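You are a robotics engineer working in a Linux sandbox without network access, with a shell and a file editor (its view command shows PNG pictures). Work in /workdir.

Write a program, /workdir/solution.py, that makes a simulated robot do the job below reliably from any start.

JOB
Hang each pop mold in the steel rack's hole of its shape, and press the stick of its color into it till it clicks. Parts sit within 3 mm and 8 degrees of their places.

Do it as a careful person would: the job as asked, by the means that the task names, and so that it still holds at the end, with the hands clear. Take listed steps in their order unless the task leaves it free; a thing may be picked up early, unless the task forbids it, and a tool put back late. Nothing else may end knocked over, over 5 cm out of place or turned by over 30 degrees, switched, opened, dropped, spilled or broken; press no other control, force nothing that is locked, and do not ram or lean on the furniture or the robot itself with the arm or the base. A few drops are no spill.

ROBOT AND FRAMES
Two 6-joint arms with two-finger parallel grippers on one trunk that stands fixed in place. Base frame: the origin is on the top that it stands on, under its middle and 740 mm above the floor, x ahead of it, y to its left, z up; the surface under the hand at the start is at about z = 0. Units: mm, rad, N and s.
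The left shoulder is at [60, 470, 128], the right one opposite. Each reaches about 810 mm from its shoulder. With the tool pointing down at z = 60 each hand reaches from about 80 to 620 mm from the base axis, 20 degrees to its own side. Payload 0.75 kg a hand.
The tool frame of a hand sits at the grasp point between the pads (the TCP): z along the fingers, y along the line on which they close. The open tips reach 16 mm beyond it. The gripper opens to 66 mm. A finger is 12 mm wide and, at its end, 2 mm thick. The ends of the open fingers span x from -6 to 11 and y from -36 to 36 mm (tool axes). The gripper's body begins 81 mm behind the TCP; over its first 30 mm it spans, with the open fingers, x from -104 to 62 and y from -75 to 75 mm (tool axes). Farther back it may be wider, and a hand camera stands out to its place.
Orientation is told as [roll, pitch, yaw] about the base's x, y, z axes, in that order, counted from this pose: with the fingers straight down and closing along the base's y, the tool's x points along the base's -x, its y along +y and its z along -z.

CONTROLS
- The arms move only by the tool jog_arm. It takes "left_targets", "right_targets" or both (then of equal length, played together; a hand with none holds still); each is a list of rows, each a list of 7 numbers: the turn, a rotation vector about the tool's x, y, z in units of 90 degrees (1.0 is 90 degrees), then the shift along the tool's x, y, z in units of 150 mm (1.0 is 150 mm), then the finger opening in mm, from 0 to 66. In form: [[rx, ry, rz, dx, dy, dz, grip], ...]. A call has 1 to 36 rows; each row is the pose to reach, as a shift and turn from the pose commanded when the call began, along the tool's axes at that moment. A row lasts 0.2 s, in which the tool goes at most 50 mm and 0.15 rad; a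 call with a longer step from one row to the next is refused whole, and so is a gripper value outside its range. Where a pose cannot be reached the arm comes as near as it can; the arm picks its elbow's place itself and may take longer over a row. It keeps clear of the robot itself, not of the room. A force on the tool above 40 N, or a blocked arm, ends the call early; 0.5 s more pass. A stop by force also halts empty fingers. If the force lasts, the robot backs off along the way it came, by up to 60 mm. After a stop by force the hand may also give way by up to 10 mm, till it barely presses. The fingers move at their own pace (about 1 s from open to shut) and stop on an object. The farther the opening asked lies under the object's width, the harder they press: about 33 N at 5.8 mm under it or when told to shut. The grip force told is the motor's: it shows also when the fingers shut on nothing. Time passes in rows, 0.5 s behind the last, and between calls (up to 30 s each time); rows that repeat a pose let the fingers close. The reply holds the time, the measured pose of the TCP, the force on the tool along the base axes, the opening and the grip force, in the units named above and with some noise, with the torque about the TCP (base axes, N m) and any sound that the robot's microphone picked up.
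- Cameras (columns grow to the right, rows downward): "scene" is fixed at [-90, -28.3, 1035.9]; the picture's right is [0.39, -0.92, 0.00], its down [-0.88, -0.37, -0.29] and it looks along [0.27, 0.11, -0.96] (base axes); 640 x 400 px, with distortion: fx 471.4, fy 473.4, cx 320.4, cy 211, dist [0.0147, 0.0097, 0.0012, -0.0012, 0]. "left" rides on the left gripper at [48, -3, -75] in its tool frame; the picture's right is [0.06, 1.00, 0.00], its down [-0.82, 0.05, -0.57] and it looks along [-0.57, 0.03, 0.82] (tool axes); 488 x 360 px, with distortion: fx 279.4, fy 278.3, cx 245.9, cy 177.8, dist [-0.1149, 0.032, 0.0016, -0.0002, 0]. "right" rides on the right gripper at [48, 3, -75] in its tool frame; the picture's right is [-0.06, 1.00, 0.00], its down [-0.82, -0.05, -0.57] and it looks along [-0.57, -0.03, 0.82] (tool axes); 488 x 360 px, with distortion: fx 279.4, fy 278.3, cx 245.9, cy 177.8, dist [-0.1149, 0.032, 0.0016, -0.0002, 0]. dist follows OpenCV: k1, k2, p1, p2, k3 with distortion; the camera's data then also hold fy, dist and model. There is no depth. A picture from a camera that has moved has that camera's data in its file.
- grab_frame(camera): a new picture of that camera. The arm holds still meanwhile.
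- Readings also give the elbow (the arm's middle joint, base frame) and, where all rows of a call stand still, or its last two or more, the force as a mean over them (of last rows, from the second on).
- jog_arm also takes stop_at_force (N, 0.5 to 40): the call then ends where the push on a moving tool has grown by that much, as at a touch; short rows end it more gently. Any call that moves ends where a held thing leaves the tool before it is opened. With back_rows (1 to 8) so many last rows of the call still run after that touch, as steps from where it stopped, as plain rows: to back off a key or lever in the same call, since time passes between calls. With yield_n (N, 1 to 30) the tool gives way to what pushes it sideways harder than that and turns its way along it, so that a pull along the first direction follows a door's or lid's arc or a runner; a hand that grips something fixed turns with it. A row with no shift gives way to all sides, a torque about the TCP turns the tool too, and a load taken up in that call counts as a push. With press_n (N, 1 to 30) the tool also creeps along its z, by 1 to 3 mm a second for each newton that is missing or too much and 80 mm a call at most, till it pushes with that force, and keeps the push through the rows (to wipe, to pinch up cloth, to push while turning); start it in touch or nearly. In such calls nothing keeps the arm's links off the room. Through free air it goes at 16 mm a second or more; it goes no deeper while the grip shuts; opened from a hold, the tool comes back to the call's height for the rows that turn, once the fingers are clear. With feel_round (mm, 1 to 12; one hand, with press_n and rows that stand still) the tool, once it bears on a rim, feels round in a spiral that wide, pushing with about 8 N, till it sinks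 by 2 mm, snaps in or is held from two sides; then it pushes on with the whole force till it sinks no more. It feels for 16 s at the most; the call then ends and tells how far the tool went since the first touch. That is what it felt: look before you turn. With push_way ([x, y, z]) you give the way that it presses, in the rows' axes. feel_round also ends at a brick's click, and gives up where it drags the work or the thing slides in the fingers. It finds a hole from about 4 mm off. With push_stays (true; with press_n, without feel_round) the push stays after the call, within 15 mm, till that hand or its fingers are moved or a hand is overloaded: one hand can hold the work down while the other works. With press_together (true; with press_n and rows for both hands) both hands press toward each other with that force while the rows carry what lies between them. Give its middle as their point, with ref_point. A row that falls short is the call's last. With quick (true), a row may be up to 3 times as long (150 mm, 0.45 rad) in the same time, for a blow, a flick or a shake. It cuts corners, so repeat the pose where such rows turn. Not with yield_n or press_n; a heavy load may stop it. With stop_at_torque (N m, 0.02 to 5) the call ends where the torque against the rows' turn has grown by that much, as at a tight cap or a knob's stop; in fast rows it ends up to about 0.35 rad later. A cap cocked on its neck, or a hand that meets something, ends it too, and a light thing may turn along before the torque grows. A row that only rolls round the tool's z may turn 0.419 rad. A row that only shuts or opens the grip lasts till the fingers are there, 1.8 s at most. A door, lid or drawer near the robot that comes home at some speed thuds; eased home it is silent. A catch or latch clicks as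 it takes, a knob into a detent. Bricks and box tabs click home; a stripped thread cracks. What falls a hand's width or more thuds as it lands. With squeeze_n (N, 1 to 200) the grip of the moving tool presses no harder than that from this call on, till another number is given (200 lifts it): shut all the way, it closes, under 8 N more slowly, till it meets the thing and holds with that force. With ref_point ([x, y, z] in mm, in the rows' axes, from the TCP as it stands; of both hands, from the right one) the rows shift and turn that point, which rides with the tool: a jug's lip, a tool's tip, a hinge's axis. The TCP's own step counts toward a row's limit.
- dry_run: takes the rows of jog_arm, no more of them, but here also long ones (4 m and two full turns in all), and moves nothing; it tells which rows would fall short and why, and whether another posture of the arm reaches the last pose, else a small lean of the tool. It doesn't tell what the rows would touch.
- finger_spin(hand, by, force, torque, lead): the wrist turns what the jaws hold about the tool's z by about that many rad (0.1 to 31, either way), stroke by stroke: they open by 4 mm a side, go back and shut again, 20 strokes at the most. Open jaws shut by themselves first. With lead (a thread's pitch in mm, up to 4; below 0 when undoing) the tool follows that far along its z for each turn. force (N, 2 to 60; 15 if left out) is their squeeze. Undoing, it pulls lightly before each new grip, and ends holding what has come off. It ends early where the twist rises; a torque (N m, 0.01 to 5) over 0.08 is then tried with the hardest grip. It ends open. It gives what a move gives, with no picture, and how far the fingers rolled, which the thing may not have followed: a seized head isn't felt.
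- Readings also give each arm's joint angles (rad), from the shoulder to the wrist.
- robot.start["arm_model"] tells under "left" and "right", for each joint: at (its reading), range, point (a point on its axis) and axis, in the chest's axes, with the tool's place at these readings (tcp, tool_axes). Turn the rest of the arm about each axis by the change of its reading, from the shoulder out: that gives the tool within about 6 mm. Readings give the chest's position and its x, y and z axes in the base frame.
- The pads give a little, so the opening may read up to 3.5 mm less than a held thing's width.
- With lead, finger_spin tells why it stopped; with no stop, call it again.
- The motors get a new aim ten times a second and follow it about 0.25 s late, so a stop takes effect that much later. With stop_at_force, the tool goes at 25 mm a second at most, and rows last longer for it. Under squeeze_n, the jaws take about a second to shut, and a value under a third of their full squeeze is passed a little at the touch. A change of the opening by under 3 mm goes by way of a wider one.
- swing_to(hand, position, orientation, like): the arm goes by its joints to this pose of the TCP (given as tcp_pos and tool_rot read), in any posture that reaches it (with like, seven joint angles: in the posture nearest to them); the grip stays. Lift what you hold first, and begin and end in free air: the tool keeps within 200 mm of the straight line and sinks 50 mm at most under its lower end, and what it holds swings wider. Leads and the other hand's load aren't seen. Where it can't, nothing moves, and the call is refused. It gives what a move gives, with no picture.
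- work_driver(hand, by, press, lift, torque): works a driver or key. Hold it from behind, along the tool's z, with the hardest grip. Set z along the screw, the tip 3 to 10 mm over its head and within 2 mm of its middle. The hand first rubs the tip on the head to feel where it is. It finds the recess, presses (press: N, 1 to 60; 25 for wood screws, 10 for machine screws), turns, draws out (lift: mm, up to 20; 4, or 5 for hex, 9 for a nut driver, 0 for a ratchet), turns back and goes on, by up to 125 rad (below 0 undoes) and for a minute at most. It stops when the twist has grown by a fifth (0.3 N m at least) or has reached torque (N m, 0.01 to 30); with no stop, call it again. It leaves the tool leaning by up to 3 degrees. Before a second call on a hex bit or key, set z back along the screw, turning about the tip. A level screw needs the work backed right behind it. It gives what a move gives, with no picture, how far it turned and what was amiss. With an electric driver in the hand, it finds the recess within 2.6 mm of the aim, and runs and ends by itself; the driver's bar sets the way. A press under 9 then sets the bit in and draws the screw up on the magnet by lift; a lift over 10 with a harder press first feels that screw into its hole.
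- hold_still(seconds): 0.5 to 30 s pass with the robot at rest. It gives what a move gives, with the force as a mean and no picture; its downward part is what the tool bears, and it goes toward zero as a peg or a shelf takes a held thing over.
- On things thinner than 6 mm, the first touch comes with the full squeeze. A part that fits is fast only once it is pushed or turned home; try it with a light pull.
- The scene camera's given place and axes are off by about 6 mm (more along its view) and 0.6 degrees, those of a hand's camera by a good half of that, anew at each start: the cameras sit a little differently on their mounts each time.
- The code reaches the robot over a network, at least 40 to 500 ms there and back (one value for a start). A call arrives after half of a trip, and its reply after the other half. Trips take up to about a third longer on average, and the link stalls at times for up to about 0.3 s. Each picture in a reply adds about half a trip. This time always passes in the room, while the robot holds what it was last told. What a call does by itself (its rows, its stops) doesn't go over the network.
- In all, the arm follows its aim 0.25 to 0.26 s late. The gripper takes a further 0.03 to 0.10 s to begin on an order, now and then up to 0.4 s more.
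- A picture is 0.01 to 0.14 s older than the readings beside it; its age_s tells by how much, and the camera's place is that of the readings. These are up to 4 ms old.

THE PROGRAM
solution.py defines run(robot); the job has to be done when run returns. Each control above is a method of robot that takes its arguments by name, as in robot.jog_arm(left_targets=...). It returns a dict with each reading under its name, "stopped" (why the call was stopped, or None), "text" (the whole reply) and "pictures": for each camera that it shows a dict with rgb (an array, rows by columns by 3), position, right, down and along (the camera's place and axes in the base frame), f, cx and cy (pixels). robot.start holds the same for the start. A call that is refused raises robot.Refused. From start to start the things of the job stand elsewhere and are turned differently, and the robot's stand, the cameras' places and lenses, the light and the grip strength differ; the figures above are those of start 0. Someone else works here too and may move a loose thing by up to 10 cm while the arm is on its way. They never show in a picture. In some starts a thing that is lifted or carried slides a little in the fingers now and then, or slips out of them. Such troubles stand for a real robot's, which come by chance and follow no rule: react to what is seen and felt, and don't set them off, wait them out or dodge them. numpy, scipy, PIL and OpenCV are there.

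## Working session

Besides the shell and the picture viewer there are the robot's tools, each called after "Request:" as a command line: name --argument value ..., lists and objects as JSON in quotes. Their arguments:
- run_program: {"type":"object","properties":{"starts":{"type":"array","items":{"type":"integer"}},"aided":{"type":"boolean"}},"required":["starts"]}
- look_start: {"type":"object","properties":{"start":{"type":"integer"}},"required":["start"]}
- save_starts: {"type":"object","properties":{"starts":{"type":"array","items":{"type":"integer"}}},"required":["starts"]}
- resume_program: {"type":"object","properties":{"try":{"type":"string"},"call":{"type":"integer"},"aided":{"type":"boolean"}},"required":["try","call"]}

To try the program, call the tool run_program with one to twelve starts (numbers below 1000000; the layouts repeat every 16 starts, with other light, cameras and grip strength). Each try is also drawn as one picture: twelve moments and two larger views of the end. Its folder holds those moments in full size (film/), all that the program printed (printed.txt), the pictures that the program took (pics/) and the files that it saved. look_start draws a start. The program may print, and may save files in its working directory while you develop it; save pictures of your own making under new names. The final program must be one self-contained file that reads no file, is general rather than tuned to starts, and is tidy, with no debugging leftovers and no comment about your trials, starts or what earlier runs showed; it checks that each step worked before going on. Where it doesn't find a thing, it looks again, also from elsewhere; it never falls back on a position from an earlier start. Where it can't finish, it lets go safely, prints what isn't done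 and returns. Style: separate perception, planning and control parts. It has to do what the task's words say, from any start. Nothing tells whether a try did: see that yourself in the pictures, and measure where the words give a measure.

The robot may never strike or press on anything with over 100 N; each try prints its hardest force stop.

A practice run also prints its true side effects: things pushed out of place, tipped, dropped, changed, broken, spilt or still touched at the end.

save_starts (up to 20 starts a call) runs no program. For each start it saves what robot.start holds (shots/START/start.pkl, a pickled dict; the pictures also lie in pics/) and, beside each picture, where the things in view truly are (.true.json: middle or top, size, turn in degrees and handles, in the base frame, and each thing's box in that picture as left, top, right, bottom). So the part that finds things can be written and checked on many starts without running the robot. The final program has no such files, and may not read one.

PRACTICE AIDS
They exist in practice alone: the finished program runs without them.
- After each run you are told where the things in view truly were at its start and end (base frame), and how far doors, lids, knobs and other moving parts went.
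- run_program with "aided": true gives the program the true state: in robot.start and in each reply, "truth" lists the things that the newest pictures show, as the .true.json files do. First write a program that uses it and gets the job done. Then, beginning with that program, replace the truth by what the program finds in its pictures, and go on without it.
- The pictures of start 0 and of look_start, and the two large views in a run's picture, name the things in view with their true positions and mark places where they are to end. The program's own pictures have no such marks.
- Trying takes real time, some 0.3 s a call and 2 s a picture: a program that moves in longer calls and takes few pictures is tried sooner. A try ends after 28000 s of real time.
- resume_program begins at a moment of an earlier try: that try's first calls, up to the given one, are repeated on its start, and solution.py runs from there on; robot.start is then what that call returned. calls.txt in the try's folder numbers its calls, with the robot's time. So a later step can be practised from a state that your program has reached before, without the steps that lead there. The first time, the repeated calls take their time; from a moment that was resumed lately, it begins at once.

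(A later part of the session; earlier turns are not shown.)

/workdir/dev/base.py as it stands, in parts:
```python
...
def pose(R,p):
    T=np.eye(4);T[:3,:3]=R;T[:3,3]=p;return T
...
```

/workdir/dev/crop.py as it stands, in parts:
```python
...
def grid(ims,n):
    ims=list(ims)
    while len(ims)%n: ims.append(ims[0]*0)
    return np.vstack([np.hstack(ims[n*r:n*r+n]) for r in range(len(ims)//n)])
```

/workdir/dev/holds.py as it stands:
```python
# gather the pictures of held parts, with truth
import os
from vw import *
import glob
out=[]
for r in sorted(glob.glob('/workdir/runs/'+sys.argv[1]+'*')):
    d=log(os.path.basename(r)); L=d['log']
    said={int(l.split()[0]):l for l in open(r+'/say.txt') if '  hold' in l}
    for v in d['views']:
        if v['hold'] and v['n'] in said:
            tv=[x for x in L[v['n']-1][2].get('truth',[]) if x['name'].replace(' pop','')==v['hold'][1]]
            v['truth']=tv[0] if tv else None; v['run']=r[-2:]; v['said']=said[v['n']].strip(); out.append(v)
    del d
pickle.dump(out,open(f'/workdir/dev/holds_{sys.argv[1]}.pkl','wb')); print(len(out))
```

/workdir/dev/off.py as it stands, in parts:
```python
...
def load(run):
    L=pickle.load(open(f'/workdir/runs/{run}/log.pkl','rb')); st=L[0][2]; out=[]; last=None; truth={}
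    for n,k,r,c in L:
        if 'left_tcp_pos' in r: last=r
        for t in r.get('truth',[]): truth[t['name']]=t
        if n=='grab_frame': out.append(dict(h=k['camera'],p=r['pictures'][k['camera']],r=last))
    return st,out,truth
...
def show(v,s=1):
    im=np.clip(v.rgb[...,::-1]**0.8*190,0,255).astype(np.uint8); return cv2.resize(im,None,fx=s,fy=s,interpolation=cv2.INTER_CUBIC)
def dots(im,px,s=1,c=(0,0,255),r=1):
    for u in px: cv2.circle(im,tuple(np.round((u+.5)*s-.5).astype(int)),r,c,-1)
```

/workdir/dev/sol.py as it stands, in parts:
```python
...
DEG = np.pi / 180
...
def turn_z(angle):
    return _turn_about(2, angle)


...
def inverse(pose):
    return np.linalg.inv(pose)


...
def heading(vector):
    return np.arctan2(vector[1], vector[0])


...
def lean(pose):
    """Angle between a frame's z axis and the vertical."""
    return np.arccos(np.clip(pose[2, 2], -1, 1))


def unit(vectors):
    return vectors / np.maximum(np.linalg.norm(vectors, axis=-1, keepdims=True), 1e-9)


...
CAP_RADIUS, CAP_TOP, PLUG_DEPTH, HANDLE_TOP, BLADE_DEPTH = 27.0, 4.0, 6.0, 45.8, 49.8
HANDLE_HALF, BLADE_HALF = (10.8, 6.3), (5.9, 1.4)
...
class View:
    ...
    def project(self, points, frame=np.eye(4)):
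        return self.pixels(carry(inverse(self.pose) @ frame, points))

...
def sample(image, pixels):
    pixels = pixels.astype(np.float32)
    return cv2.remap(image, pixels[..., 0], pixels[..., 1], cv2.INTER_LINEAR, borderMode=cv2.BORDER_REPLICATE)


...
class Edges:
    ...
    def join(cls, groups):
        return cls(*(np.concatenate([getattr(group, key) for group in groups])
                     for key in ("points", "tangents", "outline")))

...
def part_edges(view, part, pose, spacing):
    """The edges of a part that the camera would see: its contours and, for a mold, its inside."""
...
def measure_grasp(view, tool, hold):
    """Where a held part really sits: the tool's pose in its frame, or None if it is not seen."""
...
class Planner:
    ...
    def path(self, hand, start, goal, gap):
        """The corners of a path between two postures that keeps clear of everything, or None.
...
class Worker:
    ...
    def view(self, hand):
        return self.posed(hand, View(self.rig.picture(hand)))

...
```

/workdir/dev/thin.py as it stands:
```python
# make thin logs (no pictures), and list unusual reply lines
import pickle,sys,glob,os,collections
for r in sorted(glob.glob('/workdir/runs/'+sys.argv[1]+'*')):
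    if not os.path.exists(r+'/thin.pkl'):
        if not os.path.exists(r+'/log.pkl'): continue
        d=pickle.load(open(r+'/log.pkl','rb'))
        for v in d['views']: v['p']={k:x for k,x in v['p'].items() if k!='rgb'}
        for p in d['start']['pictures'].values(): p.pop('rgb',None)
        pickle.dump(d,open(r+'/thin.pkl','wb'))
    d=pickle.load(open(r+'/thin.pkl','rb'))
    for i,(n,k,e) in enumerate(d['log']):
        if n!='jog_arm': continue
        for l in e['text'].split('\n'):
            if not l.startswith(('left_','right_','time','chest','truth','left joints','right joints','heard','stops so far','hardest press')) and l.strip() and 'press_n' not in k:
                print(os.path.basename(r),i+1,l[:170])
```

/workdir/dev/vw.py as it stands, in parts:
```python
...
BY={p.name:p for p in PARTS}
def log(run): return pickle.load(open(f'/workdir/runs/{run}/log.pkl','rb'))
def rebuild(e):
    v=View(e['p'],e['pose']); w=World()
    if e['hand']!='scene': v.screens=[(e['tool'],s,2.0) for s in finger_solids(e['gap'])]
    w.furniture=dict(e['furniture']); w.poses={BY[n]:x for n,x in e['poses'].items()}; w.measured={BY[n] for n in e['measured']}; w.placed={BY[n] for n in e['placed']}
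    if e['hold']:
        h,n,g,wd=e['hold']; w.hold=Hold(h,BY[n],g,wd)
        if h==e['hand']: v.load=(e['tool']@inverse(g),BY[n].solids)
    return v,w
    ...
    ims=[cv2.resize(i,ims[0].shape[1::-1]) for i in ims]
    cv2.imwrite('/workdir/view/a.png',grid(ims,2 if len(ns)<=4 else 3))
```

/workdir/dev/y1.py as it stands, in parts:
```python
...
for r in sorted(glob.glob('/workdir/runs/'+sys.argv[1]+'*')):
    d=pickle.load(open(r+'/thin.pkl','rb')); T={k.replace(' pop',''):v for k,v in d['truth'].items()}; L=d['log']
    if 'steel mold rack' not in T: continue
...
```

Request:
run_program --starts '[25,30,27,16,21,23,28,38,41,43,46,47]' --aided true

```text
start 25: the program ran to its end; ended at 1399 s after 742 calls; force stops 0; side effects: none; picture: runs/014_start25/film.png
truly, at the start (base frame, mm): steel mold rack middle [239.0, -45.0, 36.0], turned 11.0 degrees; red pop mold middle [25.0, 290.0, 41.0], turned 102.0 degrees; yellow pop mold middle [31.0, 213.0, 41.0], turned -101.0 degrees; green pop mold middle [443.0, 240.0, 41.0], turned 154.0 degrees; purple pop mold middle [288.0, 302.0, 41.0], turned -54.0 degrees; orange pop mold middle [394.0, 108.0, 41.0], turned -60.0 degrees; red pop stick middle [151.0, -213.0, 56.0], turned 41.0 degrees; yellow pop stick middle [392.0, -317.0, 27.0], turned -6.0 degrees; green pop stick middle [203.0, -404.0, 23.0], turned -34.0 degrees; purple pop stick middle [114.0, -254.0, 27.0], turned -92.0 degrees; orange pop stick middle [487.0, -177.0, 27.0], turned 92.0 degrees; drying block middle [219.0, -241.0, 26.0], turned -90.0 degrees; ice pop leaflet middle [641.0, -85.0, 133.0], turned -86.0 degrees
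truly, at the end (base frame, mm): steel mold rack middle [239.0, -44.0, 36.0], turned 10.0 degrees; red pop mold middle [175.0, -56.0, 49.0], turned -138.0 degrees; yellow pop mold middle [365.0, -21.0, 49.0], turned 100.0 degrees; green pop mold middle [302.0, -33.0, 49.0], turned -169.0 degrees; purple pop mold middle [113.0, -67.0, 49.0], turned -109.0 degrees; orange pop mold middle [239.0, -44.0, 49.0], turned -50.0 degrees; red pop stick middle [175.0, -56.0, 88.0], turned 141.0 degrees; yellow pop stick middle [365.0, -21.0, 88.0], turned 11.0 degrees; green pop stick middle [302.0, -33.0, 88.0], turned 11.0 degrees; purple pop stick middle [113.0, -67.0, 88.0], turned 11.0 degrees; orange pop stick middle [239.0, -44.0, 88.0], turned -168.0 degrees; drying block middle [219.0, -241.0, 26.0], turned -90.0 degrees

start 30: the program ran to its end; ended at 1417 s after 745 calls; force stops 0; side effects: none; picture: runs/014_start30/film.png
truly, at the start (base frame, mm): steel mold rack middle [197.0, -63.0, 36.0], turned 79.0 degrees; red pop mold middle [107.0, 236.0, 41.0], turned 143.0 degrees; yellow pop mold middle [387.0, -109.0, 41.0], turned 43.0 degrees; green pop mold middle [275.0, 252.0, 41.0], turned 122.0 degrees; purple pop mold middle [429.0, 202.0, 41.0], turned -4.0 degrees; orange pop mold middle [168.0, 341.0, 41.0], turned -20.0 degrees; red pop stick middle [96.0, -199.0, 27.0], turned 152.0 degrees; yellow pop stick middle [490.0, -564.0, 27.0], turned -98.0 degrees; green pop stick middle [357.0, -409.0, 27.0], turned 171.0 degrees; purple pop stick middle [310.0, -521.0, 27.0], turned -64.0 degrees; orange pop stick middle [413.0, -321.0, 27.0], turned -82.0 degrees; drying block middle [245.0, -405.0, 26.0], turned -90.0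 degrees; ice pop leaflet middle [633.0, 18.0, 133.0], turned -85.0 degrees
truly, at the end (base frame, mm): steel mold rack middle [197.0, -63.0, 36.0], turned 79.0 degrees; red pop mold middle [185.0, -126.0, 49.0], turned -62.0 degrees; yellow pop mold middle [222.0, 62.0, 49.0], turned 79.0 degrees; green pop mold middle [209.0, -1.0, 49.0], turned 79.0 degrees; purple pop mold middle [173.0, -188.0, 49.0], turned -161.0 degrees; orange pop mold middle [197.0, -62.0, 49.0], turned 79.0 degrees; red pop stick middle [185.0, -126.0, 88.0], turned -103.0 degrees; yellow pop stick middle [222.0, 62.0, 88.0], turned -100.0 degrees; green pop stick middle [209.0, -1.0, 88.0], turned -96.0 degrees; purple pop stick middle [173.0, -188.0, 88.0], turned -101.0 degrees; orange pop stick middle [197.0, -62.0, 88.0], turned 81.0 degrees; drying block middle [245.0, -405.0, 26.0], turned -90.0 degrees

start 27: the program ran to its end; ended at 1336 s after 718 calls; force stops 0; side effects: none; picture: runs/014_start27/film.png
truly, at the start (base frame, mm): steel mold rack middle [240.0, -87.0, 36.0], turned -86.0 degrees; red pop mold middle [98.0, 238.0, 41.0], turned 64.0 degrees; yellow pop mold middle [119.0, 28.0, 41.0], turned 91.0 degrees; green pop mold middle [293.0, 144.0, 41.0], turned -53.0 degrees; purple pop mold middle [186.0, 280.0, 41.0], turned 81.0 degrees; orange pop mold middle [531.0, 141.0, 41.0], turned -157.0 degrees; red pop stick middle [151.0, -262.0, 27.0], turned -160.0 degrees; yellow pop stick middle [330.0, -157.0, 27.0], turned -36.0 degrees; green pop stick middle [440.0, -419.0, 27.0], turned 9.0 degrees; purple pop stick middle [150.0, -63.0, 27.0], turned -59.0 degrees; orange pop stick middle [376.0, -244.0, 27.0], turned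 -9.0 degrees; pop bag carton middle [670.0, 390.0, 85.0], turned -97.0 degrees; drying block middle [245.0, -405.0, 26.0], turned -90.0 degrees; ice pop leaflet middle [563.0, -212.0, 133.0], turned -92.0 degrees
truly, at the end (base frame, mm): steel mold rack middle [240.0, -87.0, 36.0], turned -86.0 degrees; red pop mold middle [236.0, -23.0, 49.0], turned -163.0 degrees; yellow pop mold middle [248.0, -214.0, 49.0], turned 94.0 degrees; green pop mold middle [244.0, -150.0, 49.0], turned -85.0 degrees; purple pop mold middle [232.0, 41.0, 49.0], turned 34.0 degrees; orange pop mold middle [239.0, -86.0, 49.0], turned -146.0 degrees; red pop stick middle [236.0, -23.0, 88.0], turned 93.0 degrees; yellow pop stick middle [248.0, -214.0, 88.0], turned 94.0 degrees; green pop stick middle [244.0, -150.0, 88.0], turned -86.0 degrees; purple pop stick middle [232.0, 41.0, 88.0], turned 95.0 degrees; orange pop stick middle [239.0, -86.0, 88.0], turned -86.0 degrees; drying block middle [245.0, -405.0, 26.0], turned -90.0 degrees; ice pop leaflet middle [563.0, -212.0, 133.0], turned -92.0 degrees

start 16: the program ran to its end; ended at 1344 s after 669 calls; force stops 0; side effects: none; picture: runs/014_start16/film.png
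truly, at the start (base frame, mm): steel mold rack middle [196.0, 82.0, 36.0], turned 65.0 degrees; red pop mold middle [129.0, 326.0, 41.0], turned -3.0 degrees; yellow pop mold middle [392.0, 152.0, 41.0], turned 146.0 degrees; green pop mold middle [394.0, 310.0, 41.0], turned -98.0 degrees; purple pop mold middle [228.0, 348.0, 41.0], turned -17.0 degrees; orange pop mold middle [227.0, 449.0, 41.0], turned -73.0 degrees; red pop stick middle [283.0, 20.0, 27.0], turned -70.0 degrees; yellow pop stick middle [16.0, -225.0, 27.0], turned -41.0 degrees; green pop stick middle [424.0, -165.0, 27.0], turned -8.0 degrees; purple pop stick middle [140.0, -215.0, 27.0], turned -55.0 degrees; orange pop stick middle [356.0, -143.0, 27.0], turned -137.0 degrees; ice pop leaflet middle [549.0, 77.0, 133.0], turned -88.0 degrees; drying block middle [245.0, -255.0, 26.0], turned -90.0 degrees
truly, at the end (base frame, mm): steel mold rack middle [196.0, 82.0, 36.0], turned 65.0 degrees; red pop mold middle [169.0, 23.0, 49.0], turned -10.0 degrees; yellow pop mold middle [250.0, 198.0, 49.0], turned 155.0 degrees; green pop mold middle [222.0, 139.0, 49.0], turned -115.0 degrees; purple pop mold middle [142.0, -34.0, 49.0], turned -54.0 degrees; orange pop mold middle [196.0, 81.0, 49.0], turned -115.0 degrees; red pop stick middle [169.0, 23.0, 88.0], turned 65.0 degrees; yellow pop stick middle [250.0, 198.0, 88.0], turned -112.0 degrees; green pop stick middle [222.0, 139.0, 88.0], turned -116.0 degrees; purple pop stick middle [142.0, -34.0, 88.0], turned 65.0 degrees; orange pop stick middle [196.0, 81.0, 88.0], turned -114.0 degrees; drying block middle [245.0, -255.0, 26.0], turned -90.0 degrees

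start 21: the program ran to its end; ended at 1413 s after 716 calls; force stops 0; side effects: none; picture: runs/014_start21/film.png
truly, at the start (base frame, mm): steel mold rack middle [235.0, 28.0, 36.0], turned -86.0 degrees; red pop mold middle [93.0, -16.0, 41.0], turned -52.0 degrees; yellow pop mold middle [198.0, 319.0, 41.0], turned -101.0 degrees; green pop mold middle [223.0, 444.0, 41.0], turned -178.0 degrees; purple pop mold middle [71.0, 132.0, 41.0], turned 160.0 degrees; orange pop mold middle [365.0, 332.0, 41.0], turned -66.0 degrees; red pop stick middle [404.0, -381.0, 27.0], turned 175.0 degrees; yellow pop stick middle [420.0, -593.0, 27.0], turned -101.0 degrees; green pop stick middle [350.0, -106.0, 27.0], turned -129.0 degrees; purple pop stick middle [204.0, -389.0, 57.0], turned 99.0 degrees; orange pop stick middle [-19.0, -88.0, 27.0], turned 67.0 degrees; ice pop leaflet middle [544.0, 30.0, 133.0], turned -83.0 degrees; drying block middle [251.0, -338.0, 26.0], turned -70.0 degrees
truly, at the end (base frame, mm): steel mold rack middle [235.0, 28.0, 36.0], turned -86.0 degrees; red pop mold middle [230.0, 91.0, 49.0], turned -74.0 degrees; yellow pop mold middle [243.0, -101.0, 49.0], turned 4.0 degrees; green pop mold middle [239.0, -35.0, 49.0], turned -86.0 degrees; purple pop mold middle [226.0, 156.0, 49.0], turned 154.0 degrees; orange pop mold middle [235.0, 29.0, 49.0], turned -86.0 degrees; red pop stick middle [230.0, 91.0, 88.0], turned 94.0 degrees; yellow pop stick middle [243.0, -101.0, 88.0], turned 93.0 degrees; green pop stick middle [239.0, -35.0, 88.0], turned -87.0 degrees; purple pop stick middle [226.0, 156.0, 88.0], turned -87.0 degrees; orange pop stick middle [235.0, 29.0, 88.0], turned -86.0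 degrees; drying block middle [251.0, -338.0, 26.0], turned -70.0 degrees

start 23: the program ran to its end; ended at 1125 s after 583 calls; force stops 0; side effects: none; picture: runs/014_start23/film.png
truly, at the start (base frame, mm): steel mold rack middle [196.0, 172.0, 36.0], turned -88.0 degrees; red pop mold middle [348.0, 154.0, 41.0], turned -117.0 degrees; yellow pop mold middle [42.0, 204.0, 41.0], turned 104.0 degrees; green pop mold middle [197.0, 461.0, 41.0], turned -169.0 degrees; purple pop mold middle [362.0, 257.0, 41.0], turned -34.0 degrees; orange pop mold middle [341.0, 393.0, 41.0], turned 164.0 degrees; red pop stick middle [151.0, -307.0, 56.0], turned 35.0 degrees; yellow pop stick middle [382.0, 52.0, 27.0], turned 22.0 degrees; green pop stick middle [407.0, 120.0, 23.0], turned -39.0 degrees; purple pop stick middle [24.0, -274.0, 27.0], turned 136.0 degrees; orange pop stick middle [332.0, -349.0, 27.0], turned 1.0 degrees; ice pop leaflet middle [590.0, 44.0, 133.0], turned -92.0 degrees; drying block middle [195.0, -205.0, 26.0], turned -90.0 degrees
truly, at the end (base frame, mm): steel mold rack middle [196.0, 172.0, 36.0], turned -88.0 degrees; yellow pop mold middle [201.0, 43.0, 49.0], turned 92.0 degrees; red pop stick middle [194.0, 236.0, 88.0], turned -88.0 degrees; yellow pop stick middle [201.0, 43.0, 88.0], turned -87.0 degrees; green pop stick middle [198.0, 108.0, 88.0], turned 90.0 degrees; purple pop stick middle [191.0, 299.0, 88.0], turned 92.0 degrees; orange pop stick middle [196.0, 173.0, 88.0], turned -86.0 degrees; drying block middle [195.0, -205.0, 26.0], turned -90.0 degrees; pop bag carton middle [620.0, 590.0, 85.0], turned -97.0 degrees

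start 28: the program ran to its end; ended at 1273 s after 663 calls; force stops 0; side effects: none; picture: runs/014_start28/film.png
truly, at the start (base frame, mm): steel mold rack middle [291.0, 55.0, 36.0], turned 179.0 degrees; red pop mold middle [176.0, 307.0, 41.0], turned -46.0 degrees; yellow pop mold middle [263.0, 173.0, 41.0], turned 47.0 degrees; green pop mold middle [306.0, 471.0, 41.0], turned 125.0 degrees; purple pop mold middle [317.0, 256.0, 41.0], turned -93.0 degrees; orange pop mold middle [208.0, 382.0, 21.0], turned -96.0 degrees; red pop stick middle [65.0, -273.0, 56.0], turned -25.0 degrees; yellow pop stick middle [343.0, -147.0, 27.0], turned 42.0 degrees; green pop stick middle [44.0, -121.0, 27.0], turned -57.0 degrees; purple pop stick middle [386.0, -271.0, 27.0], turned 76.0 degrees; orange pop stick middle [373.0, -202.0, 27.0], turned -55.0 degrees; drying block middle [136.0, -254.0, 26.0], turned -101.0 degrees; ice pop leaflet middle [617.0, 89.0, 133.0], turned -81.0 degrees
truly, at the end (base frame, mm): steel mold rack middle [291.0, 55.0, 36.0], turned 179.0 degrees; red pop mold middle [355.0, 55.0, 49.0], turned -50.0 degrees; purple pop mold middle [420.0, 53.0, 49.0], turned -60.0 degrees; orange pop mold middle [290.0, 56.0, 49.0], turned -121.0 degrees; red pop stick middle [355.0, 55.0, 88.0], turned 180.0 degrees; yellow pop stick middle [163.0, 58.0, 88.0], turned -180.0 degrees; green pop stick middle [227.0, 57.0, 88.0], turned 179.0 degrees; purple pop stick middle [420.0, 53.0, 88.0], turned 178.0 degrees; orange pop stick middle [290.0, 56.0, 88.0], turned 0.0 degrees; drying block middle [136.0, -254.0, 26.0], turned -101.0 degrees

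start 38: the program ran to its end; ended at 1548 s after 714 calls; force stops 0; side effects: none; picture: runs/014_start38/film.png
truly, at the start (base frame, mm): steel mold rack middle [302.0, -88.0, 36.0], turned -99.0 degrees; red pop mold middle [121.0, 174.0, 41.0], turned -88.0 degrees; yellow pop mold middle [270.0, 172.0, 41.0], turned -115.0 degrees; green pop mold middle [356.0, 161.0, 41.0], turned 131.0 degrees; purple pop mold middle [160.0, -97.0, 41.0], turned 68.0 degrees; orange pop mold middle [227.0, 326.0, 41.0], turned -70.0 degrees; red pop stick middle [485.0, -473.0, 27.0], turned -106.0 degrees; yellow pop stick middle [284.0, -648.0, 27.0], turned -13.0 degrees; green pop stick middle [108.0, -95.0, 27.0], turned -28.0 degrees; purple pop stick middle [105.0, -245.0, 27.0], turned -13.0 degrees; orange pop stick middle [294.0, -443.0, 57.0], turned -86.0 degrees; drying block middle [262.0, -446.0, 26.0], turned -86.0 degrees; pop bag carton middle [670.0, 390.0, 85.0], turned -97.0 degrees; ice pop leaflet middle [581.0, -127.0, 133.0], turned -83.0 degrees
truly, at the end (base frame, mm): steel mold rack middle [302.0, -88.0, 36.0], turned -99.0 degrees; red pop mold middle [312.0, -25.0, 49.0], turned -117.0 degrees; yellow pop mold middle [283.0, -215.0, 49.0], turned 81.0 degrees; green pop mold middle [293.0, -151.0, 49.0], turned 81.0 degrees; purple pop mold middle [322.0, 38.0, 49.0], turned 141.0 degrees; orange pop mold middle [301.0, -89.0, 49.0], turned 20.0 degrees; red pop stick middle [312.0, -25.0, 88.0], turned -98.0 degrees; yellow pop stick middle [283.0, -215.0, 88.0], turned 82.0 degrees; green pop stick middle [293.0, -151.0, 88.0], turned 81.0 degrees; purple pop stick middle [322.0, 38.0, 88.0], turned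 -99.0 degrees; orange pop stick middle [301.0, -89.0, 88.0], turned -95.0 degrees; drying block middle [262.0, -446.0, 26.0], turned -86.0 degrees

start 41: the program ran to its end; ended at 1328 s after 750 calls; force stops 0; side effects: none; picture: runs/014_start41/film.png
truly, at the start (base frame, mm): steel mold rack middle [239.0, -45.0, 36.0], turned 11.0 degrees; red pop mold middle [25.0, 290.0, 41.0], turned 102.0 degrees; yellow pop mold middle [31.0, 213.0, 41.0], turned -101.0 degrees; green pop mold middle [443.0, 240.0, 41.0], turned 154.0 degrees; purple pop mold middle [288.0, 302.0, 41.0], turned -54.0 degrees; orange pop mold middle [394.0, 108.0, 41.0], turned -60.0 degrees; red pop stick middle [151.0, -213.0, 56.0], turned 41.0 degrees; yellow pop stick middle [392.0, -317.0, 27.0], turned -6.0 degrees; green pop stick middle [203.0, -404.0, 23.0], turned -34.0 degrees; purple pop stick middle [114.0, -254.0, 27.0], turned -92.0 degrees; orange pop stick middle [487.0, -177.0, 27.0], turned 92.0 degrees; drying block middle [219.0, -241.0, 26.0], turned -90.0 degrees; ice pop leaflet middle [641.0, -85.0, 133.0], turned -86.0 degrees
truly, at the end (base frame, mm): steel mold rack middle [239.0, -45.0, 36.0], turned 11.0 degrees; red pop mold middle [176.0, -56.0, 49.0], turned -124.0 degrees; yellow pop mold middle [366.0, -20.0, 49.0], turned 101.0 degrees; green pop mold middle [302.0, -32.0, 49.0], turned -170.0 degrees; purple pop mold middle [114.0, -68.0, 49.0], turned -109.0 degrees; orange pop mold middle [239.0, -46.0, 49.0], turned -49.0 degrees; red pop stick middle [176.0, -56.0, 88.0], turned 11.0 degrees; yellow pop stick middle [366.0, -20.0, 88.0], turned 11.0 degrees; green pop stick middle [302.0, -32.0, 88.0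], turned -171.0 degrees; purple pop stick middle [114.0, -68.0, 88.0], turned 10.0 degrees; orange pop stick middle [239.0, -46.0, 88.0], turned 12.0 degrees; drying block middle [219.0, -241.0, 26.0], turned -90.0 degrees

start 43: the program ran to its end; ended at 1283 s after 721 calls; force stops 0; side effects: none; picture: runs/014_start43/film.png
truly, at the start (base frame, mm): steel mold rack middle [240.0, -87.0, 36.0], turned -86.0 degrees; red pop mold middle [98.0, 238.0, 41.0], turned 64.0 degrees; yellow pop mold middle [119.0, 27.0, 41.0], turned 91.0 degrees; green pop mold middle [293.0, 144.0, 41.0], turned -53.0 degrees; purple pop mold middle [186.0, 280.0, 41.0], turned 81.0 degrees; orange pop mold middle [531.0, 140.0, 41.0], turned -157.0 degrees; red pop stick middle [151.0, -262.0, 27.0], turned -160.0 degrees; yellow pop stick middle [330.0, -157.0, 27.0], turned -36.0 degrees; green pop stick middle [439.0, -419.0, 27.0], turned 9.0 degrees; purple pop stick middle [150.0, -63.0, 27.0], turned -59.0 degrees; orange pop stick middle [376.0, -244.0, 27.0], turned -9.0 degrees; drying block middle [245.0, -405.0, 26.0], turned -90.0 degrees; pop bag carton middle [670.0, 390.0, 85.0], turned -97.0 degrees; ice pop leaflet middle [563.0, -212.0, 133.0], turned -92.0 degrees
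truly, at the end (base frame, mm): steel mold rack middle [240.0, -87.0, 36.0], turned -86.0 degrees; red pop mold middle [236.0, -24.0, 49.0], turned -157.0 degrees; yellow pop mold middle [248.0, -214.0, 49.0], turned 94.0 degrees; green pop mold middle [244.0, -151.0, 49.0], turned 94.0 degrees; purple pop mold middle [232.0, 39.0, 49.0], turned 33.0 degrees; orange pop mold middle [240.0, -86.0, 49.0], turned 154.0 degrees; red pop stick middle [236.0, -24.0, 88.0], turned 93.0 degrees; yellow pop stick middle [248.0, -214.0, 88.0], turned 94.0 degrees; green pop stick middle [244.0, -151.0, 88.0], turned -89.0 degrees; purple pop stick middle [232.0, 39.0, 88.0], turned 93.0 degrees; orange pop stick middle [240.0, -86.0, 88.0], turned -86.0 degrees; drying block middle [245.0, -405.0, 26.0], turned -90.0 degrees; ice pop leaflet middle [563.0, -212.0, 133.0], turned -92.0 degrees

start 46: the program ran to its end; ended at 1246 s after 684 calls; force stops 0; side effects: none; picture: runs/014_start46/film.png
truly, at the start (base frame, mm): steel mold rack middle [197.0, -64.0, 36.0], turned 79.0 degrees; red pop mold middle [107.0, 236.0, 41.0], turned 143.0 degrees; yellow pop mold middle [387.0, -109.0, 41.0], turned 43.0 degrees; green pop mold middle [275.0, 252.0, 41.0], turned 122.0 degrees; purple pop mold middle [429.0, 202.0, 41.0], turned -4.0 degrees; orange pop mold middle [169.0, 340.0, 41.0], turned -20.0 degrees; red pop stick middle [96.0, -199.0, 27.0], turned 152.0 degrees; yellow pop stick middle [489.0, -564.0, 27.0], turned -98.0 degrees; green pop stick middle [357.0, -409.0, 27.0], turned 171.0 degrees; purple pop stick middle [310.0, -521.0, 27.0], turned -64.0 degrees; orange pop stick middle [413.0, -321.0, 27.0], turned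 -82.0 degrees; pop bag carton middle [670.0, 390.0, 85.0], turned -97.0 degrees; drying block middle [245.0, -405.0, 26.0], turned -90.0 degrees
truly, at the end (base frame, mm): steel mold rack middle [197.0, -64.0, 36.0], turned 79.0 degrees; red pop mold middle [185.0, -126.0, 49.0], turned -65.0 degrees; yellow pop mold middle [222.0, 61.0, 49.0], turned 79.0 degrees; green pop mold middle [210.0, -2.0, 49.0], turned 79.0 degrees; purple pop mold middle [173.0, -188.0, 49.0], turned -161.0 degrees; orange pop mold middle [198.0, -63.0, 49.0], turned 79.0 degrees; red pop stick middle [185.0, -126.0, 88.0], turned -100.0 degrees; yellow pop stick middle [222.0, 61.0, 88.0], turned -101.0 degrees; green pop stick middle [210.0, -2.0, 88.0], turned -102.0 degrees; purple pop stick middle [173.0, -188.0, 88.0], turned -101.0 degrees; orange pop stick middle [198.0, -63.0, 88.0], turned -103.0 degrees; drying block middle [245.0, -405.0, 26.0], turned -90.0 degrees

start 47: the program ran to its end; ended at 1356 s after 727 calls; force stops 0; side effects: none; picture: runs/014_start47/film.png
truly, at the start (base frame, mm): steel mold rack middle [227.0, -17.0, 36.0], turned -90.0 degrees; red pop mold middle [60.0, 255.0, 41.0], turned 83.0 degrees; yellow pop mold middle [261.0, 217.0, 41.0], turned 102.0 degrees; green pop mold middle [346.0, 325.0, 41.0], turned 56.0 degrees; purple pop mold middle [354.0, 160.0, 41.0], turned 151.0 degrees; orange pop mold middle [240.0, 511.0, 41.0], turned -119.0 degrees; red pop stick middle [430.0, -190.0, 27.0], turned 154.0 degrees; yellow pop stick middle [282.0, -465.0, 27.0], turned 106.0 degrees; green pop stick middle [410.0, -34.0, 27.0], turned 82.0 degrees; purple pop stick middle [153.0, -143.0, 27.0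], turned -154.0 degrees; orange pop stick middle [456.0, -85.0, 27.0], turned 80.0 degrees; drying block middle [245.0, -305.0, 26.0], turned -90.0 degrees; ice pop leaflet middle [599.0, -86.0, 133.0], turned -103.0 degrees
truly, at the end (base frame, mm): steel mold rack middle [227.0, -17.0, 36.0], turned -90.0 degrees; red pop mold middle [227.0, 46.0, 49.0], turned 96.0 degrees; yellow pop mold middle [227.0, -145.0, 49.0], turned 180.0 degrees; green pop mold middle [227.0, -80.0, 49.0], turned 90.0 degrees; orange pop mold middle [228.0, -17.0, 49.0], turned 150.0 degrees; red pop stick middle [227.0, 46.0, 88.0], turned -88.0 degrees; yellow pop stick middle [227.0, -145.0, 88.0], turned 90.0 degrees; green pop stick middle [227.0, -80.0, 88.0], turned 91.0 degrees; purple pop stick middle [227.0, 110.0, 88.0], turned 92.0 degrees; orange pop stick middle [228.0, -17.0, 88.0], turned -90.0 degrees; drying block middle [245.0, -305.0, 26.0], turned -90.0 degrees
```

```bash
cd /workdir/dev; python3 thin.py 014 | cut -c1-150 | head -20; cd ..; grep -H -E "SETBACK|not seated|not found|refind|lay down|real" runs/014_*/say.txt | sed 's#runs/014_##; s#/say.txt##' | cut -c1-160; echo; awk -v n="red stick" '/found/{on=index($0,n)>0} on' runs/014_start25/say.txt | cut -c1-120 | head -24
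```

```text
start16:669 real 1726 cpu 100 sim 1343.4 placed 10
start21:56 not found purple mold [ 209.7 -385.6   82. ]
start21:233 SETBACK yellow mold Setback('the yellow mold met something on its way down')
start21:245 SETBACK yellow mold Setback('the yellow mold met something on its way down')
start21:247 lay down yellow mold [ 70. 225.  82.]
start21:716 real 1793 cpu 94 sim 1412.9 placed 10
start23:311 not found red stick [334.5 130.1  30.2]
start23:583 real 1480 cpu 68 sim 1124.2 placed 10
start25:93 not found red mold [ 136.5 -204.7  134. ]
start25:105 SETBACK red mold Setback('the red mold is no longer in front of the fingers')
start25:424 not found orange stick [456.9  48.5  28.6]
start25:742 real 1822 cpu 98 sim 1398.5 placed 10
start27:718 real 1747 cpu 94 sim 1336.0 placed 10
start28:66 not found purple stick [333.1 267.4  25.8]
start28:663 real 1667 cpu 94 sim 1272.4 placed 10
start30:93 SETBACK purple mold Setback('the purple mold is no longer in front of the fingers')
start30:745 real 1792 cpu 106 sim 1416.8 placed 10
start38:714 real 1888 cpu 95 sim 1547.4 placed 10
start41:750 real 1712 cpu 88 sim 1327.8 placed 10
start43:721 real 1727 cpu 101 sim 1282.8 placed 10
start46:684 real 1633 cpu 88 sim 1246.0 placed 10
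start47:727 real 1782 cpu 121 sim 1356.2 placed 10

376 found red stick right [ 156.3 -212.6   60.2] 5
378 pick red stick right slant 5 tilt 0 21.6 to [181.  -56.8  91.6] 0 True
380   last look [-4.7 -1.  -0.8  0.5 -0.2  0.7]
384     adv -0.27 [ 0.2 -0.8 -0.3] 0.91
387     adv -0.2 [-0.5 -0.2 -0.1] 0.52
389   gripped 22.4
391   hold 22.4 [-0.9  2.2 -0.1 -1.6 -0.5  2.1]
392 put red stick [181.  -56.8  91.6] True
394   home seen True [-0.7  0.9  0.1]
396   hold 22.4 None
399     adv 0.42 [-0.6 -0.7  0.6] 0.95
401     adv -0.08 [-0.1 -0.5  0.2] 0.66
403     adv 0.5 [ 0.5 -0.5  0.5] 0.72
406     adv -0.01 [ 0.2 -0.1  0.2] 0.39
407   pre-press [-1.  -0.9  1.2] [-1.7, -5.8, -1.4]
408 HEARD/STOP snap None
408   press 8 False [ 0.6  1.5 -1.1] [-0.1, -1.8, 11.7] snap None
409   eased [ 0.4  0.6 -1.3] [-1.7, -5.1, 3.5]
414 seated red stick right [ 0.6  0.8  0.8 54.5]
```

```bash
cd /workdir/dev; cat > up.py <<'E'
# upright sticks: fitted turn against the true one, in every hand picture
from vw import *
import glob,os
out=[]
for r in sorted(sum((glob.glob('/workdir/runs/'+a+'*') for a in sys.argv[1:]),[])):
    t=pickle.load(open(r+'/thin.pkl','rb')); L=t['log']; want=[]
    said={int(l.split()[0]):l.split() for l in open(r+'/say.txt') if ' found ' in l and 'not found' not in l or 'last look' in l}
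    name=None
    for n,s in sorted(said.items()):
        if s[1]=='found': name=' '.join(s[2:4])
        tv=[x for x in L[n-1][2].get('truth',[]) if x['name'].replace(' pop','')==name]
        if tv and 'stick' in name and tv[0]['tilt']<12: want.append((n,name,tv[0],s[1]))
    if not want: continue
    d=log(os.path.basename(r)); V={e['n']:e for e in d['views']}
    for n,name,tv,kind in want:
        nxt=V[min(k for k in V if k>n)]['poses'].get(name)
        if nxt is None: continue
        e=dict(V[n]); e.update(run=r[-11:],name=name,truth=tv,kind=kind,fit=nxt); out.append(e)
        eye=e['pose'][:3,3]-nxt[:3,3]
        print(r[-11:],n,kind,name,'err',round((heading(nxt[:3,0])/DEG-tv['yaw']+90)%180-90),'lean',round(lean(nxt)/DEG),tv['tilt'],'slant',round(np.arccos(unit(eye)[2])/DEG),'az',round((heading(eye)/DEG-tv['yaw']+90)%180-90),'dist',round(np.linalg.norm(eye)))
    del d,V
pickle.dump(out,open('upright.pkl','wb'))
E
python3 up.py 011 014
```

```text
011_start17 398 found orange stick err 1 lean 2 2 slant 39 az 75 dist 172
011_start17 403 last orange stick err 0 lean 2 2 slant 12 az 84 dist 172
011_start20 384 found orange stick err 3 lean 0 0 slant 28 az 10 dist 218
011_start20 388 last orange stick err -1 lean 0 0 slant 31 az 3 dist 174
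011_start22 485 found orange stick err -9 lean 0 0 slant 30 az -39 dist 171
011_start22 489 last orange stick err 6 lean 0 0 slant 15 az 75 dist 178
011_start25 339 found red stick err -2 lean 5 4 slant 28 az -84 dist 177
011_start25 343 last red stick err 2 lean 5 4 slant 11 az 62 dist 181
011_start26 543 found green stick err 10 lean 0 0 slant 30 az 29 dist 178
011_start26 547 last green stick err 5 lean 0 0 slant 15 az 8 dist 178
014_start21 293 found purple stick err 0 lean 0 0 slant 26 az 2 dist 176
014_start21 297 last purple stick err 4 lean 0 0 slant 18 az 0 dist 170
014_start23 316 found red stick err 3 lean 4 3 slant 28 az -89 dist 218
014_start23 321 last red stick err 0 lean 3 3 slant 13 az -74 dist 182
014_start25 376 found red stick err 45 lean 5 4 slant 28 az -83 dist 176
014_start25 380 last red stick err 44 lean 0 4 slant 19 az -46 dist 180
014_start28 343 found red stick err 54 lean 3 3 slant 30 az -78 dist 213
014_start28 347 last red stick err -5 lean 3 3 slant 38 az -41 dist 174
014_start38 508 found orange stick err -10 lean 0 0 slant 30 az -37 dist 215
014_start38 512 last orange stick err 6 lean 0 0 slant 14 az 74 dist 180
014_start41 354 found red stick err -1 lean 5 4 slant 28 az -85 dist 178
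014_start41 358 last red stick err 1 lean 5 4 slant 11 az 64 dist 175
```

```bash
cd /workdir/dev; python3 - <<'E'
from vw import *
U=pickle.load(open('upright.pkl','rb')); ims=[]
for e in U[4:]:
    v,w=rebuild(e); pose=e['fit']; c=v.project(np.array([[0,0,20.]]),pose)[0]; s=2.0
    im=show(v,s); ed=part_edges(v,BY[e['name']],pose,2.0); dots(im,v.project(ed.points,pose),s,(255,255,255),0)
    im=cv2.getRectSubPix(im,(250,270),tuple(c*s)); cv2.putText(im,f"{e['run'][-2:]} {e['n']} {round((heading(pose[:3,0])/DEG-e['truth']['yaw']+90)%180-90)}",(4,16),0,0.55,(0,0,255),2); ims.append(im)
cv2.imwrite('/workdir/view/a.png',grid(ims,6))
E
```

```text
(no output)
```

View /workdir/view/a.png

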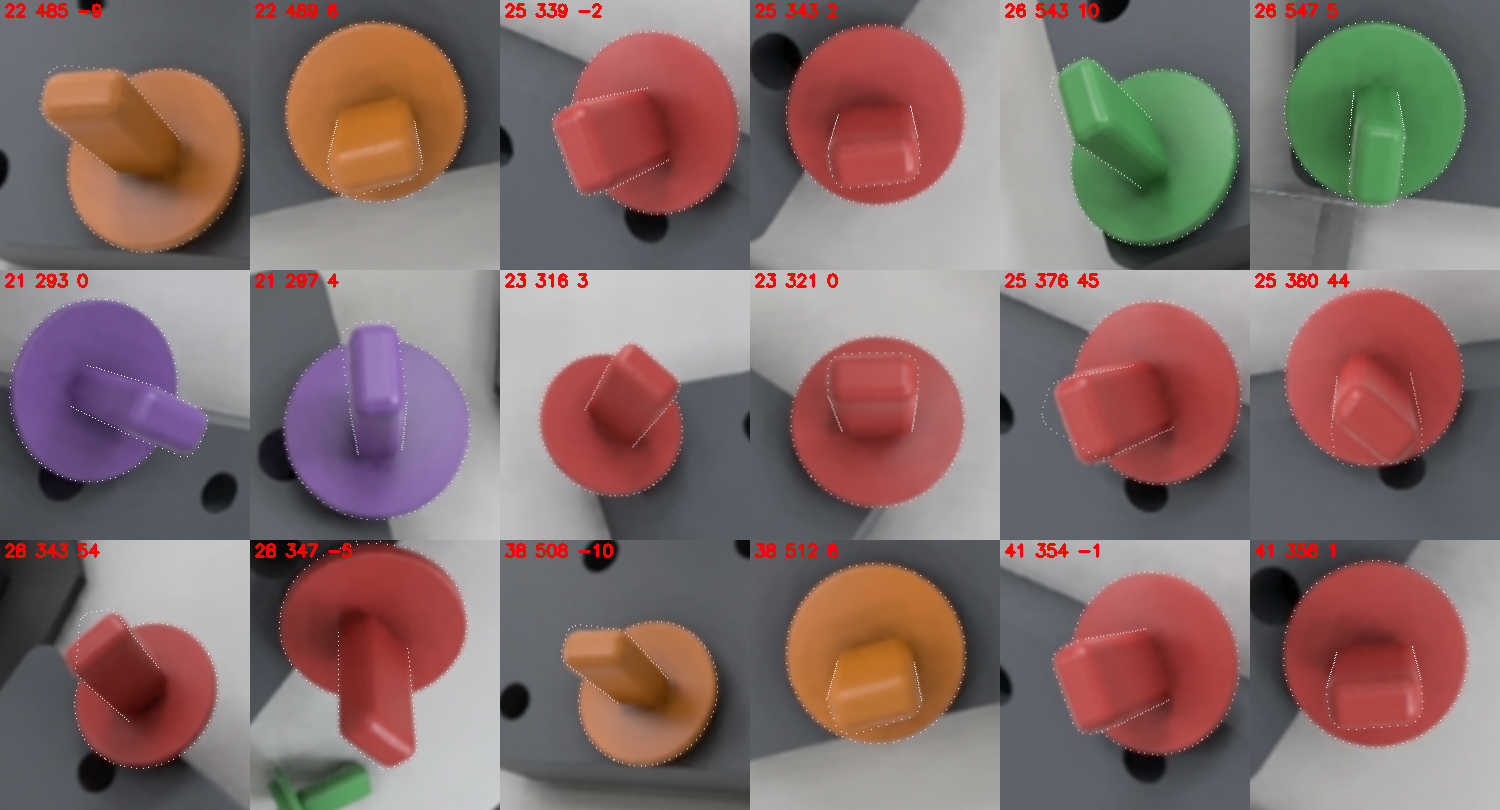

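```bash
cd /workdir/dev; python3 holds.py 014; cat > seat.py <<'E'
# pictures of seated sticks with truth
from vw import *
import glob,os
out=[]
for r in sorted(glob.glob('/workdir/runs/014*')):
    d=log(os.path.basename(r)); L=d['log']; V={e['n']:e for e in d['views']}
    for l in open(r+'/say.txt'):
        s=l.split()
        if s[1]=='seated' and s[3]=='stick':
            n=int(s[0]); name=' '.join(s[2:4]); tv=[x for x in L[n-1][2].get('truth',[]) if x['name'].replace(' pop','')==name]
            if tv:
                e=dict(V[n]); e.update(run=r[-2:],name=name,truth=tv[0],fit=V[min(k for k in V if k>n)]['poses'][name]); out.append(e)
    del d,V
pickle.dump(out,open('seated.pkl','wb')); print(len(out))
E
python3 seat.py; cat > mk_roll.py <<'E'
from vw import *
D=[]
for e in pickle.load(open('upright.pkl','rb')): D.append(('up',e,e['fit']))
for e in pickle.load(open('seated.pkl','rb')): D.append(('seat',e,e['fit']))
for b in ('011','014'):
    for e in pickle.load(open(f'holds_{b}.pkl','rb')):
        if 'stick' in e['hold'][1] and lean(e['hold'][2])>133*DEG and e['truth']:
            v,w=rebuild(e); v.load=None; g=measure_grasp(v,e['tool'],w.hold); g=w.hold.grasp if g is None else g
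            pose=e['tool']@inverse(g)
            if lean(pose)<8*DEG and e['truth']['tilt']<8: e['name']=e['hold'][1]; D.append(('held',e,pose))
pickle.dump(D,open('roll.pkl','wb')); print({k:sum(d[0]==k for d in D) for k in ('up','seat','held')})
E
python3 mk_roll.py; cat > ro1.py <<'E'
from vw import *
D=pickle.load(open('roll.pkl','rb'))
def turn_scores(view,pose,turns,soft=0.03,dz=1.0,band=7,inset=1.0,off=3.0,power=1):
    cell=0.4; u=np.arange(-42,43)*cell
    grid=np.stack(np.broadcast_arrays(u[None],u[:,None],HANDLE_TOP-dz),-1)
    image=np.log(view.rgb+0.06); out=[]
    prior=np.exp(-0.5*(u[None]**2+u[:,None]**2)/off**2*0.25)
    for turn in turns:
        flat=sample(image,view.project(grid,pose@turn_z(turn))); total=0
        for axis,(reach,length) in enumerate((HANDLE_HALF[::-1],HANDLE_HALF)):
            along=int(2*(length-2.5)/cell)|1
            slope=np.linalg.norm(cv2.blur(np.gradient(flat,cell,axis=axis),(along,1) if axis==0 else (1,along)),axis=2)
            edge=cv2.blur((slope/(slope+soft))**power,(1,band) if axis==0 else (band,1)); k=round((reach-inset)/cell)
            total=total+along*(np.roll(edge,k,axis)+np.roll(edge,-k,axis))
        out.append((total*prior)[32:53,32:53].max())
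    return np.array(out)
if __name__=='__main__':
  VS=[rebuild(e)[0] for k,e,p in D]; turns=np.arange(-90,90,2.0)*DEG
  for kw in eval(sys.argv[1]):
    res={}
    for (k,e,pose),v in zip(D,VS):
        sc=turn_scores(v,pose,turns,**kw); got=pose@turn_z(turns[sc.argmax()])
        res.setdefault(k,[]).append((heading(got[:3,0])/DEG-e['truth']['yaw']+90)%180-90)
    print(kw,*[f"{k}: med {np.median(np.abs(r)):.1f} p90 {np.percentile(np.abs(r),90):.1f} >6: {(np.abs(r)>6).sum()} >20: {(np.abs(r)>20).sum()}/{len(r)};" for k,r in res.items()],flush=True)
E
time python3 ro1.py "[{},dict(soft=0.1),dict(soft=0.01,power=2),dict(soft=0.05,power=2)]"
```

```text
409
120
{'up': 22, 'seat': 120, 'held': 124}
{} up: med 3.5 p90 10.6 >6: 6 >20: 0/22; seat: med 3.9 p90 18.3 >6: 42 >20: 11/120; held: med 4.5 p90 15.1 >6: 50 >20: 7/124;
{'soft': 0.1} up: med 2.3 p90 6.7 >6: 4 >20: 0/22; seat: med 3.1 p90 17.1 >6: 35 >20: 12/120; held: med 3.6 p90 11.6 >6: 43 >20: 2/124;
{'soft': 0.01, 'power': 2} up: med 3.7 p90 10.6 >6: 8 >20: 0/22; seat: med 4.5 p90 19.3 >6: 46 >20: 12/120; held: med 5.1 p90 16.0 >6: 54 >20: 8/124;
{'soft': 0.05, 'power': 2} up: med 2.3 p90 8.5 >6: 4 >20: 0/22; seat: med 3.0 p90 16.3 >6: 35 >20: 11/120; held: med 3.8 p90 11.9 >6: 45 >20: 2/124;
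real	1m24.319s
user	1m22.619s
sys	0m1.467s
```

```bash
cd /workdir; ls; ls dev | head -100; wc -l src/*.py; cat dev/ro1.py
```

```text
dev
lsttruth.py
pics
runs
shots
solution.py
src
src_v1
start0
view
base.py
build.py
cal_004_start1.pkl
cal_007_start12.pkl
cal_007_start7.pkl
cal_007_start9.pkl
crop.py
dbg.py
e1.py
e2.py
e3.py
e4.py
e5.py
ed.py
fing.py
fit0.py
fit1.py
fr1.py
g1.py
g2.py
g3.py
g4.py
g5.py
guard.py
h1.py
holds.py
holds_011.pkl
holds_014.pkl
k1.py
k2.py
k3.py
k4.py
k5.py
kin1.py
lg.py
mk_roll.py
moves.pkl
names.py
off.py
p1.py
p2.py
p3.py
p4.py
p5.py
p6.py
p7.py
p8.py
p9.py
q1.py
q2.py
rackfits.pkl
rackfits2.pkl
ro1.py
roll.pkl
s1.py
s2.py
s3.py
s4.py
s5.py
seat.py
seated.pkl
sight_010_start0.pkl
sight_010_start12.pkl
sight_010_start5.pkl
sight_010_start7.pkl
slim.py
sol.py
t_cal.py
thin.py
tr.py
up.py
upright.pkl
vis0.py
vw.py
w1.py
y1.py
   179 src/a_geometry.py
   185 src/b_shapes.py
   391 src/c_perception.py
    94 src/d_calibration.py
   163 src/e_parts.py
   226 src/f_world.py
   389 src/g_planning.py
   149 src/h_control.py
   611 src/i_job.py
  2387 total
from vw import *
D=pickle.load(open('roll.pkl','rb'))
def turn_scores(view,pose,turns,soft=0.03,dz=1.0,band=7,inset=1.0,off=3.0,power=1):
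    cell=0.4; u=np.arange(-42,43)*cell
    grid=np.stack(np.broadcast_arrays(u[None],u[:,None],HANDLE_TOP-dz),-1)
    image=np.log(view.rgb+0.06); out=[]
    prior=np.exp(-0.5*(u[None]**2+u[:,None]**2)/off**2*0.25)
    for turn in turns:
        flat=sample(image,view.project(grid,pose@turn_z(turn))); total=0
        for axis,(reach,length) in enumerate((HANDLE_HALF[::-1],HANDLE_HALF)):
            along=int(2*(length-2.5)/cell)|1
            slope=np.linalg.norm(cv2.blur(np.gradient(flat,cell,axis=axis),(along,1) if axis==0 else (1,along)),axis=2)
            edge=cv2.blur((slope/(slope+soft))**power,(1,band) if axis==0 else (band,1)); k=round((reach-inset)/cell)
            total=total+along*(np.roll(edge,k,axis)+np.roll(edge,-k,axis))
        out.append((total*prior)[32:53,32:53].max())
    return np.array(out)
if __name__=='__main__':
  VS=[rebuild(e)[0] for k,e,p in D]; turns=np.arange(-90,90,2.0)*DEG
  for kw in eval(sys.argv[1]):
    res={}
    for (k,e,pose),v in zip(D,VS):
        sc=turn_scores(v,pose,turns,**kw); got=pose@turn_z(turns[sc.argmax()])
        res.setdefault(k,[]).append((heading(got[:3,0])/DEG-e['truth']['yaw']+90)%180-90)
    print(kw,*[f"{k}: med {np.median(np.abs(r)):.1f} p90 {np.percentile(np.abs(r),90):.1f} >6: {(np.abs(r)>6).sum()} >20: {(np.abs(r)>20).sum()}/{len(r)};" for k,r in res.items()],flush=True)
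```

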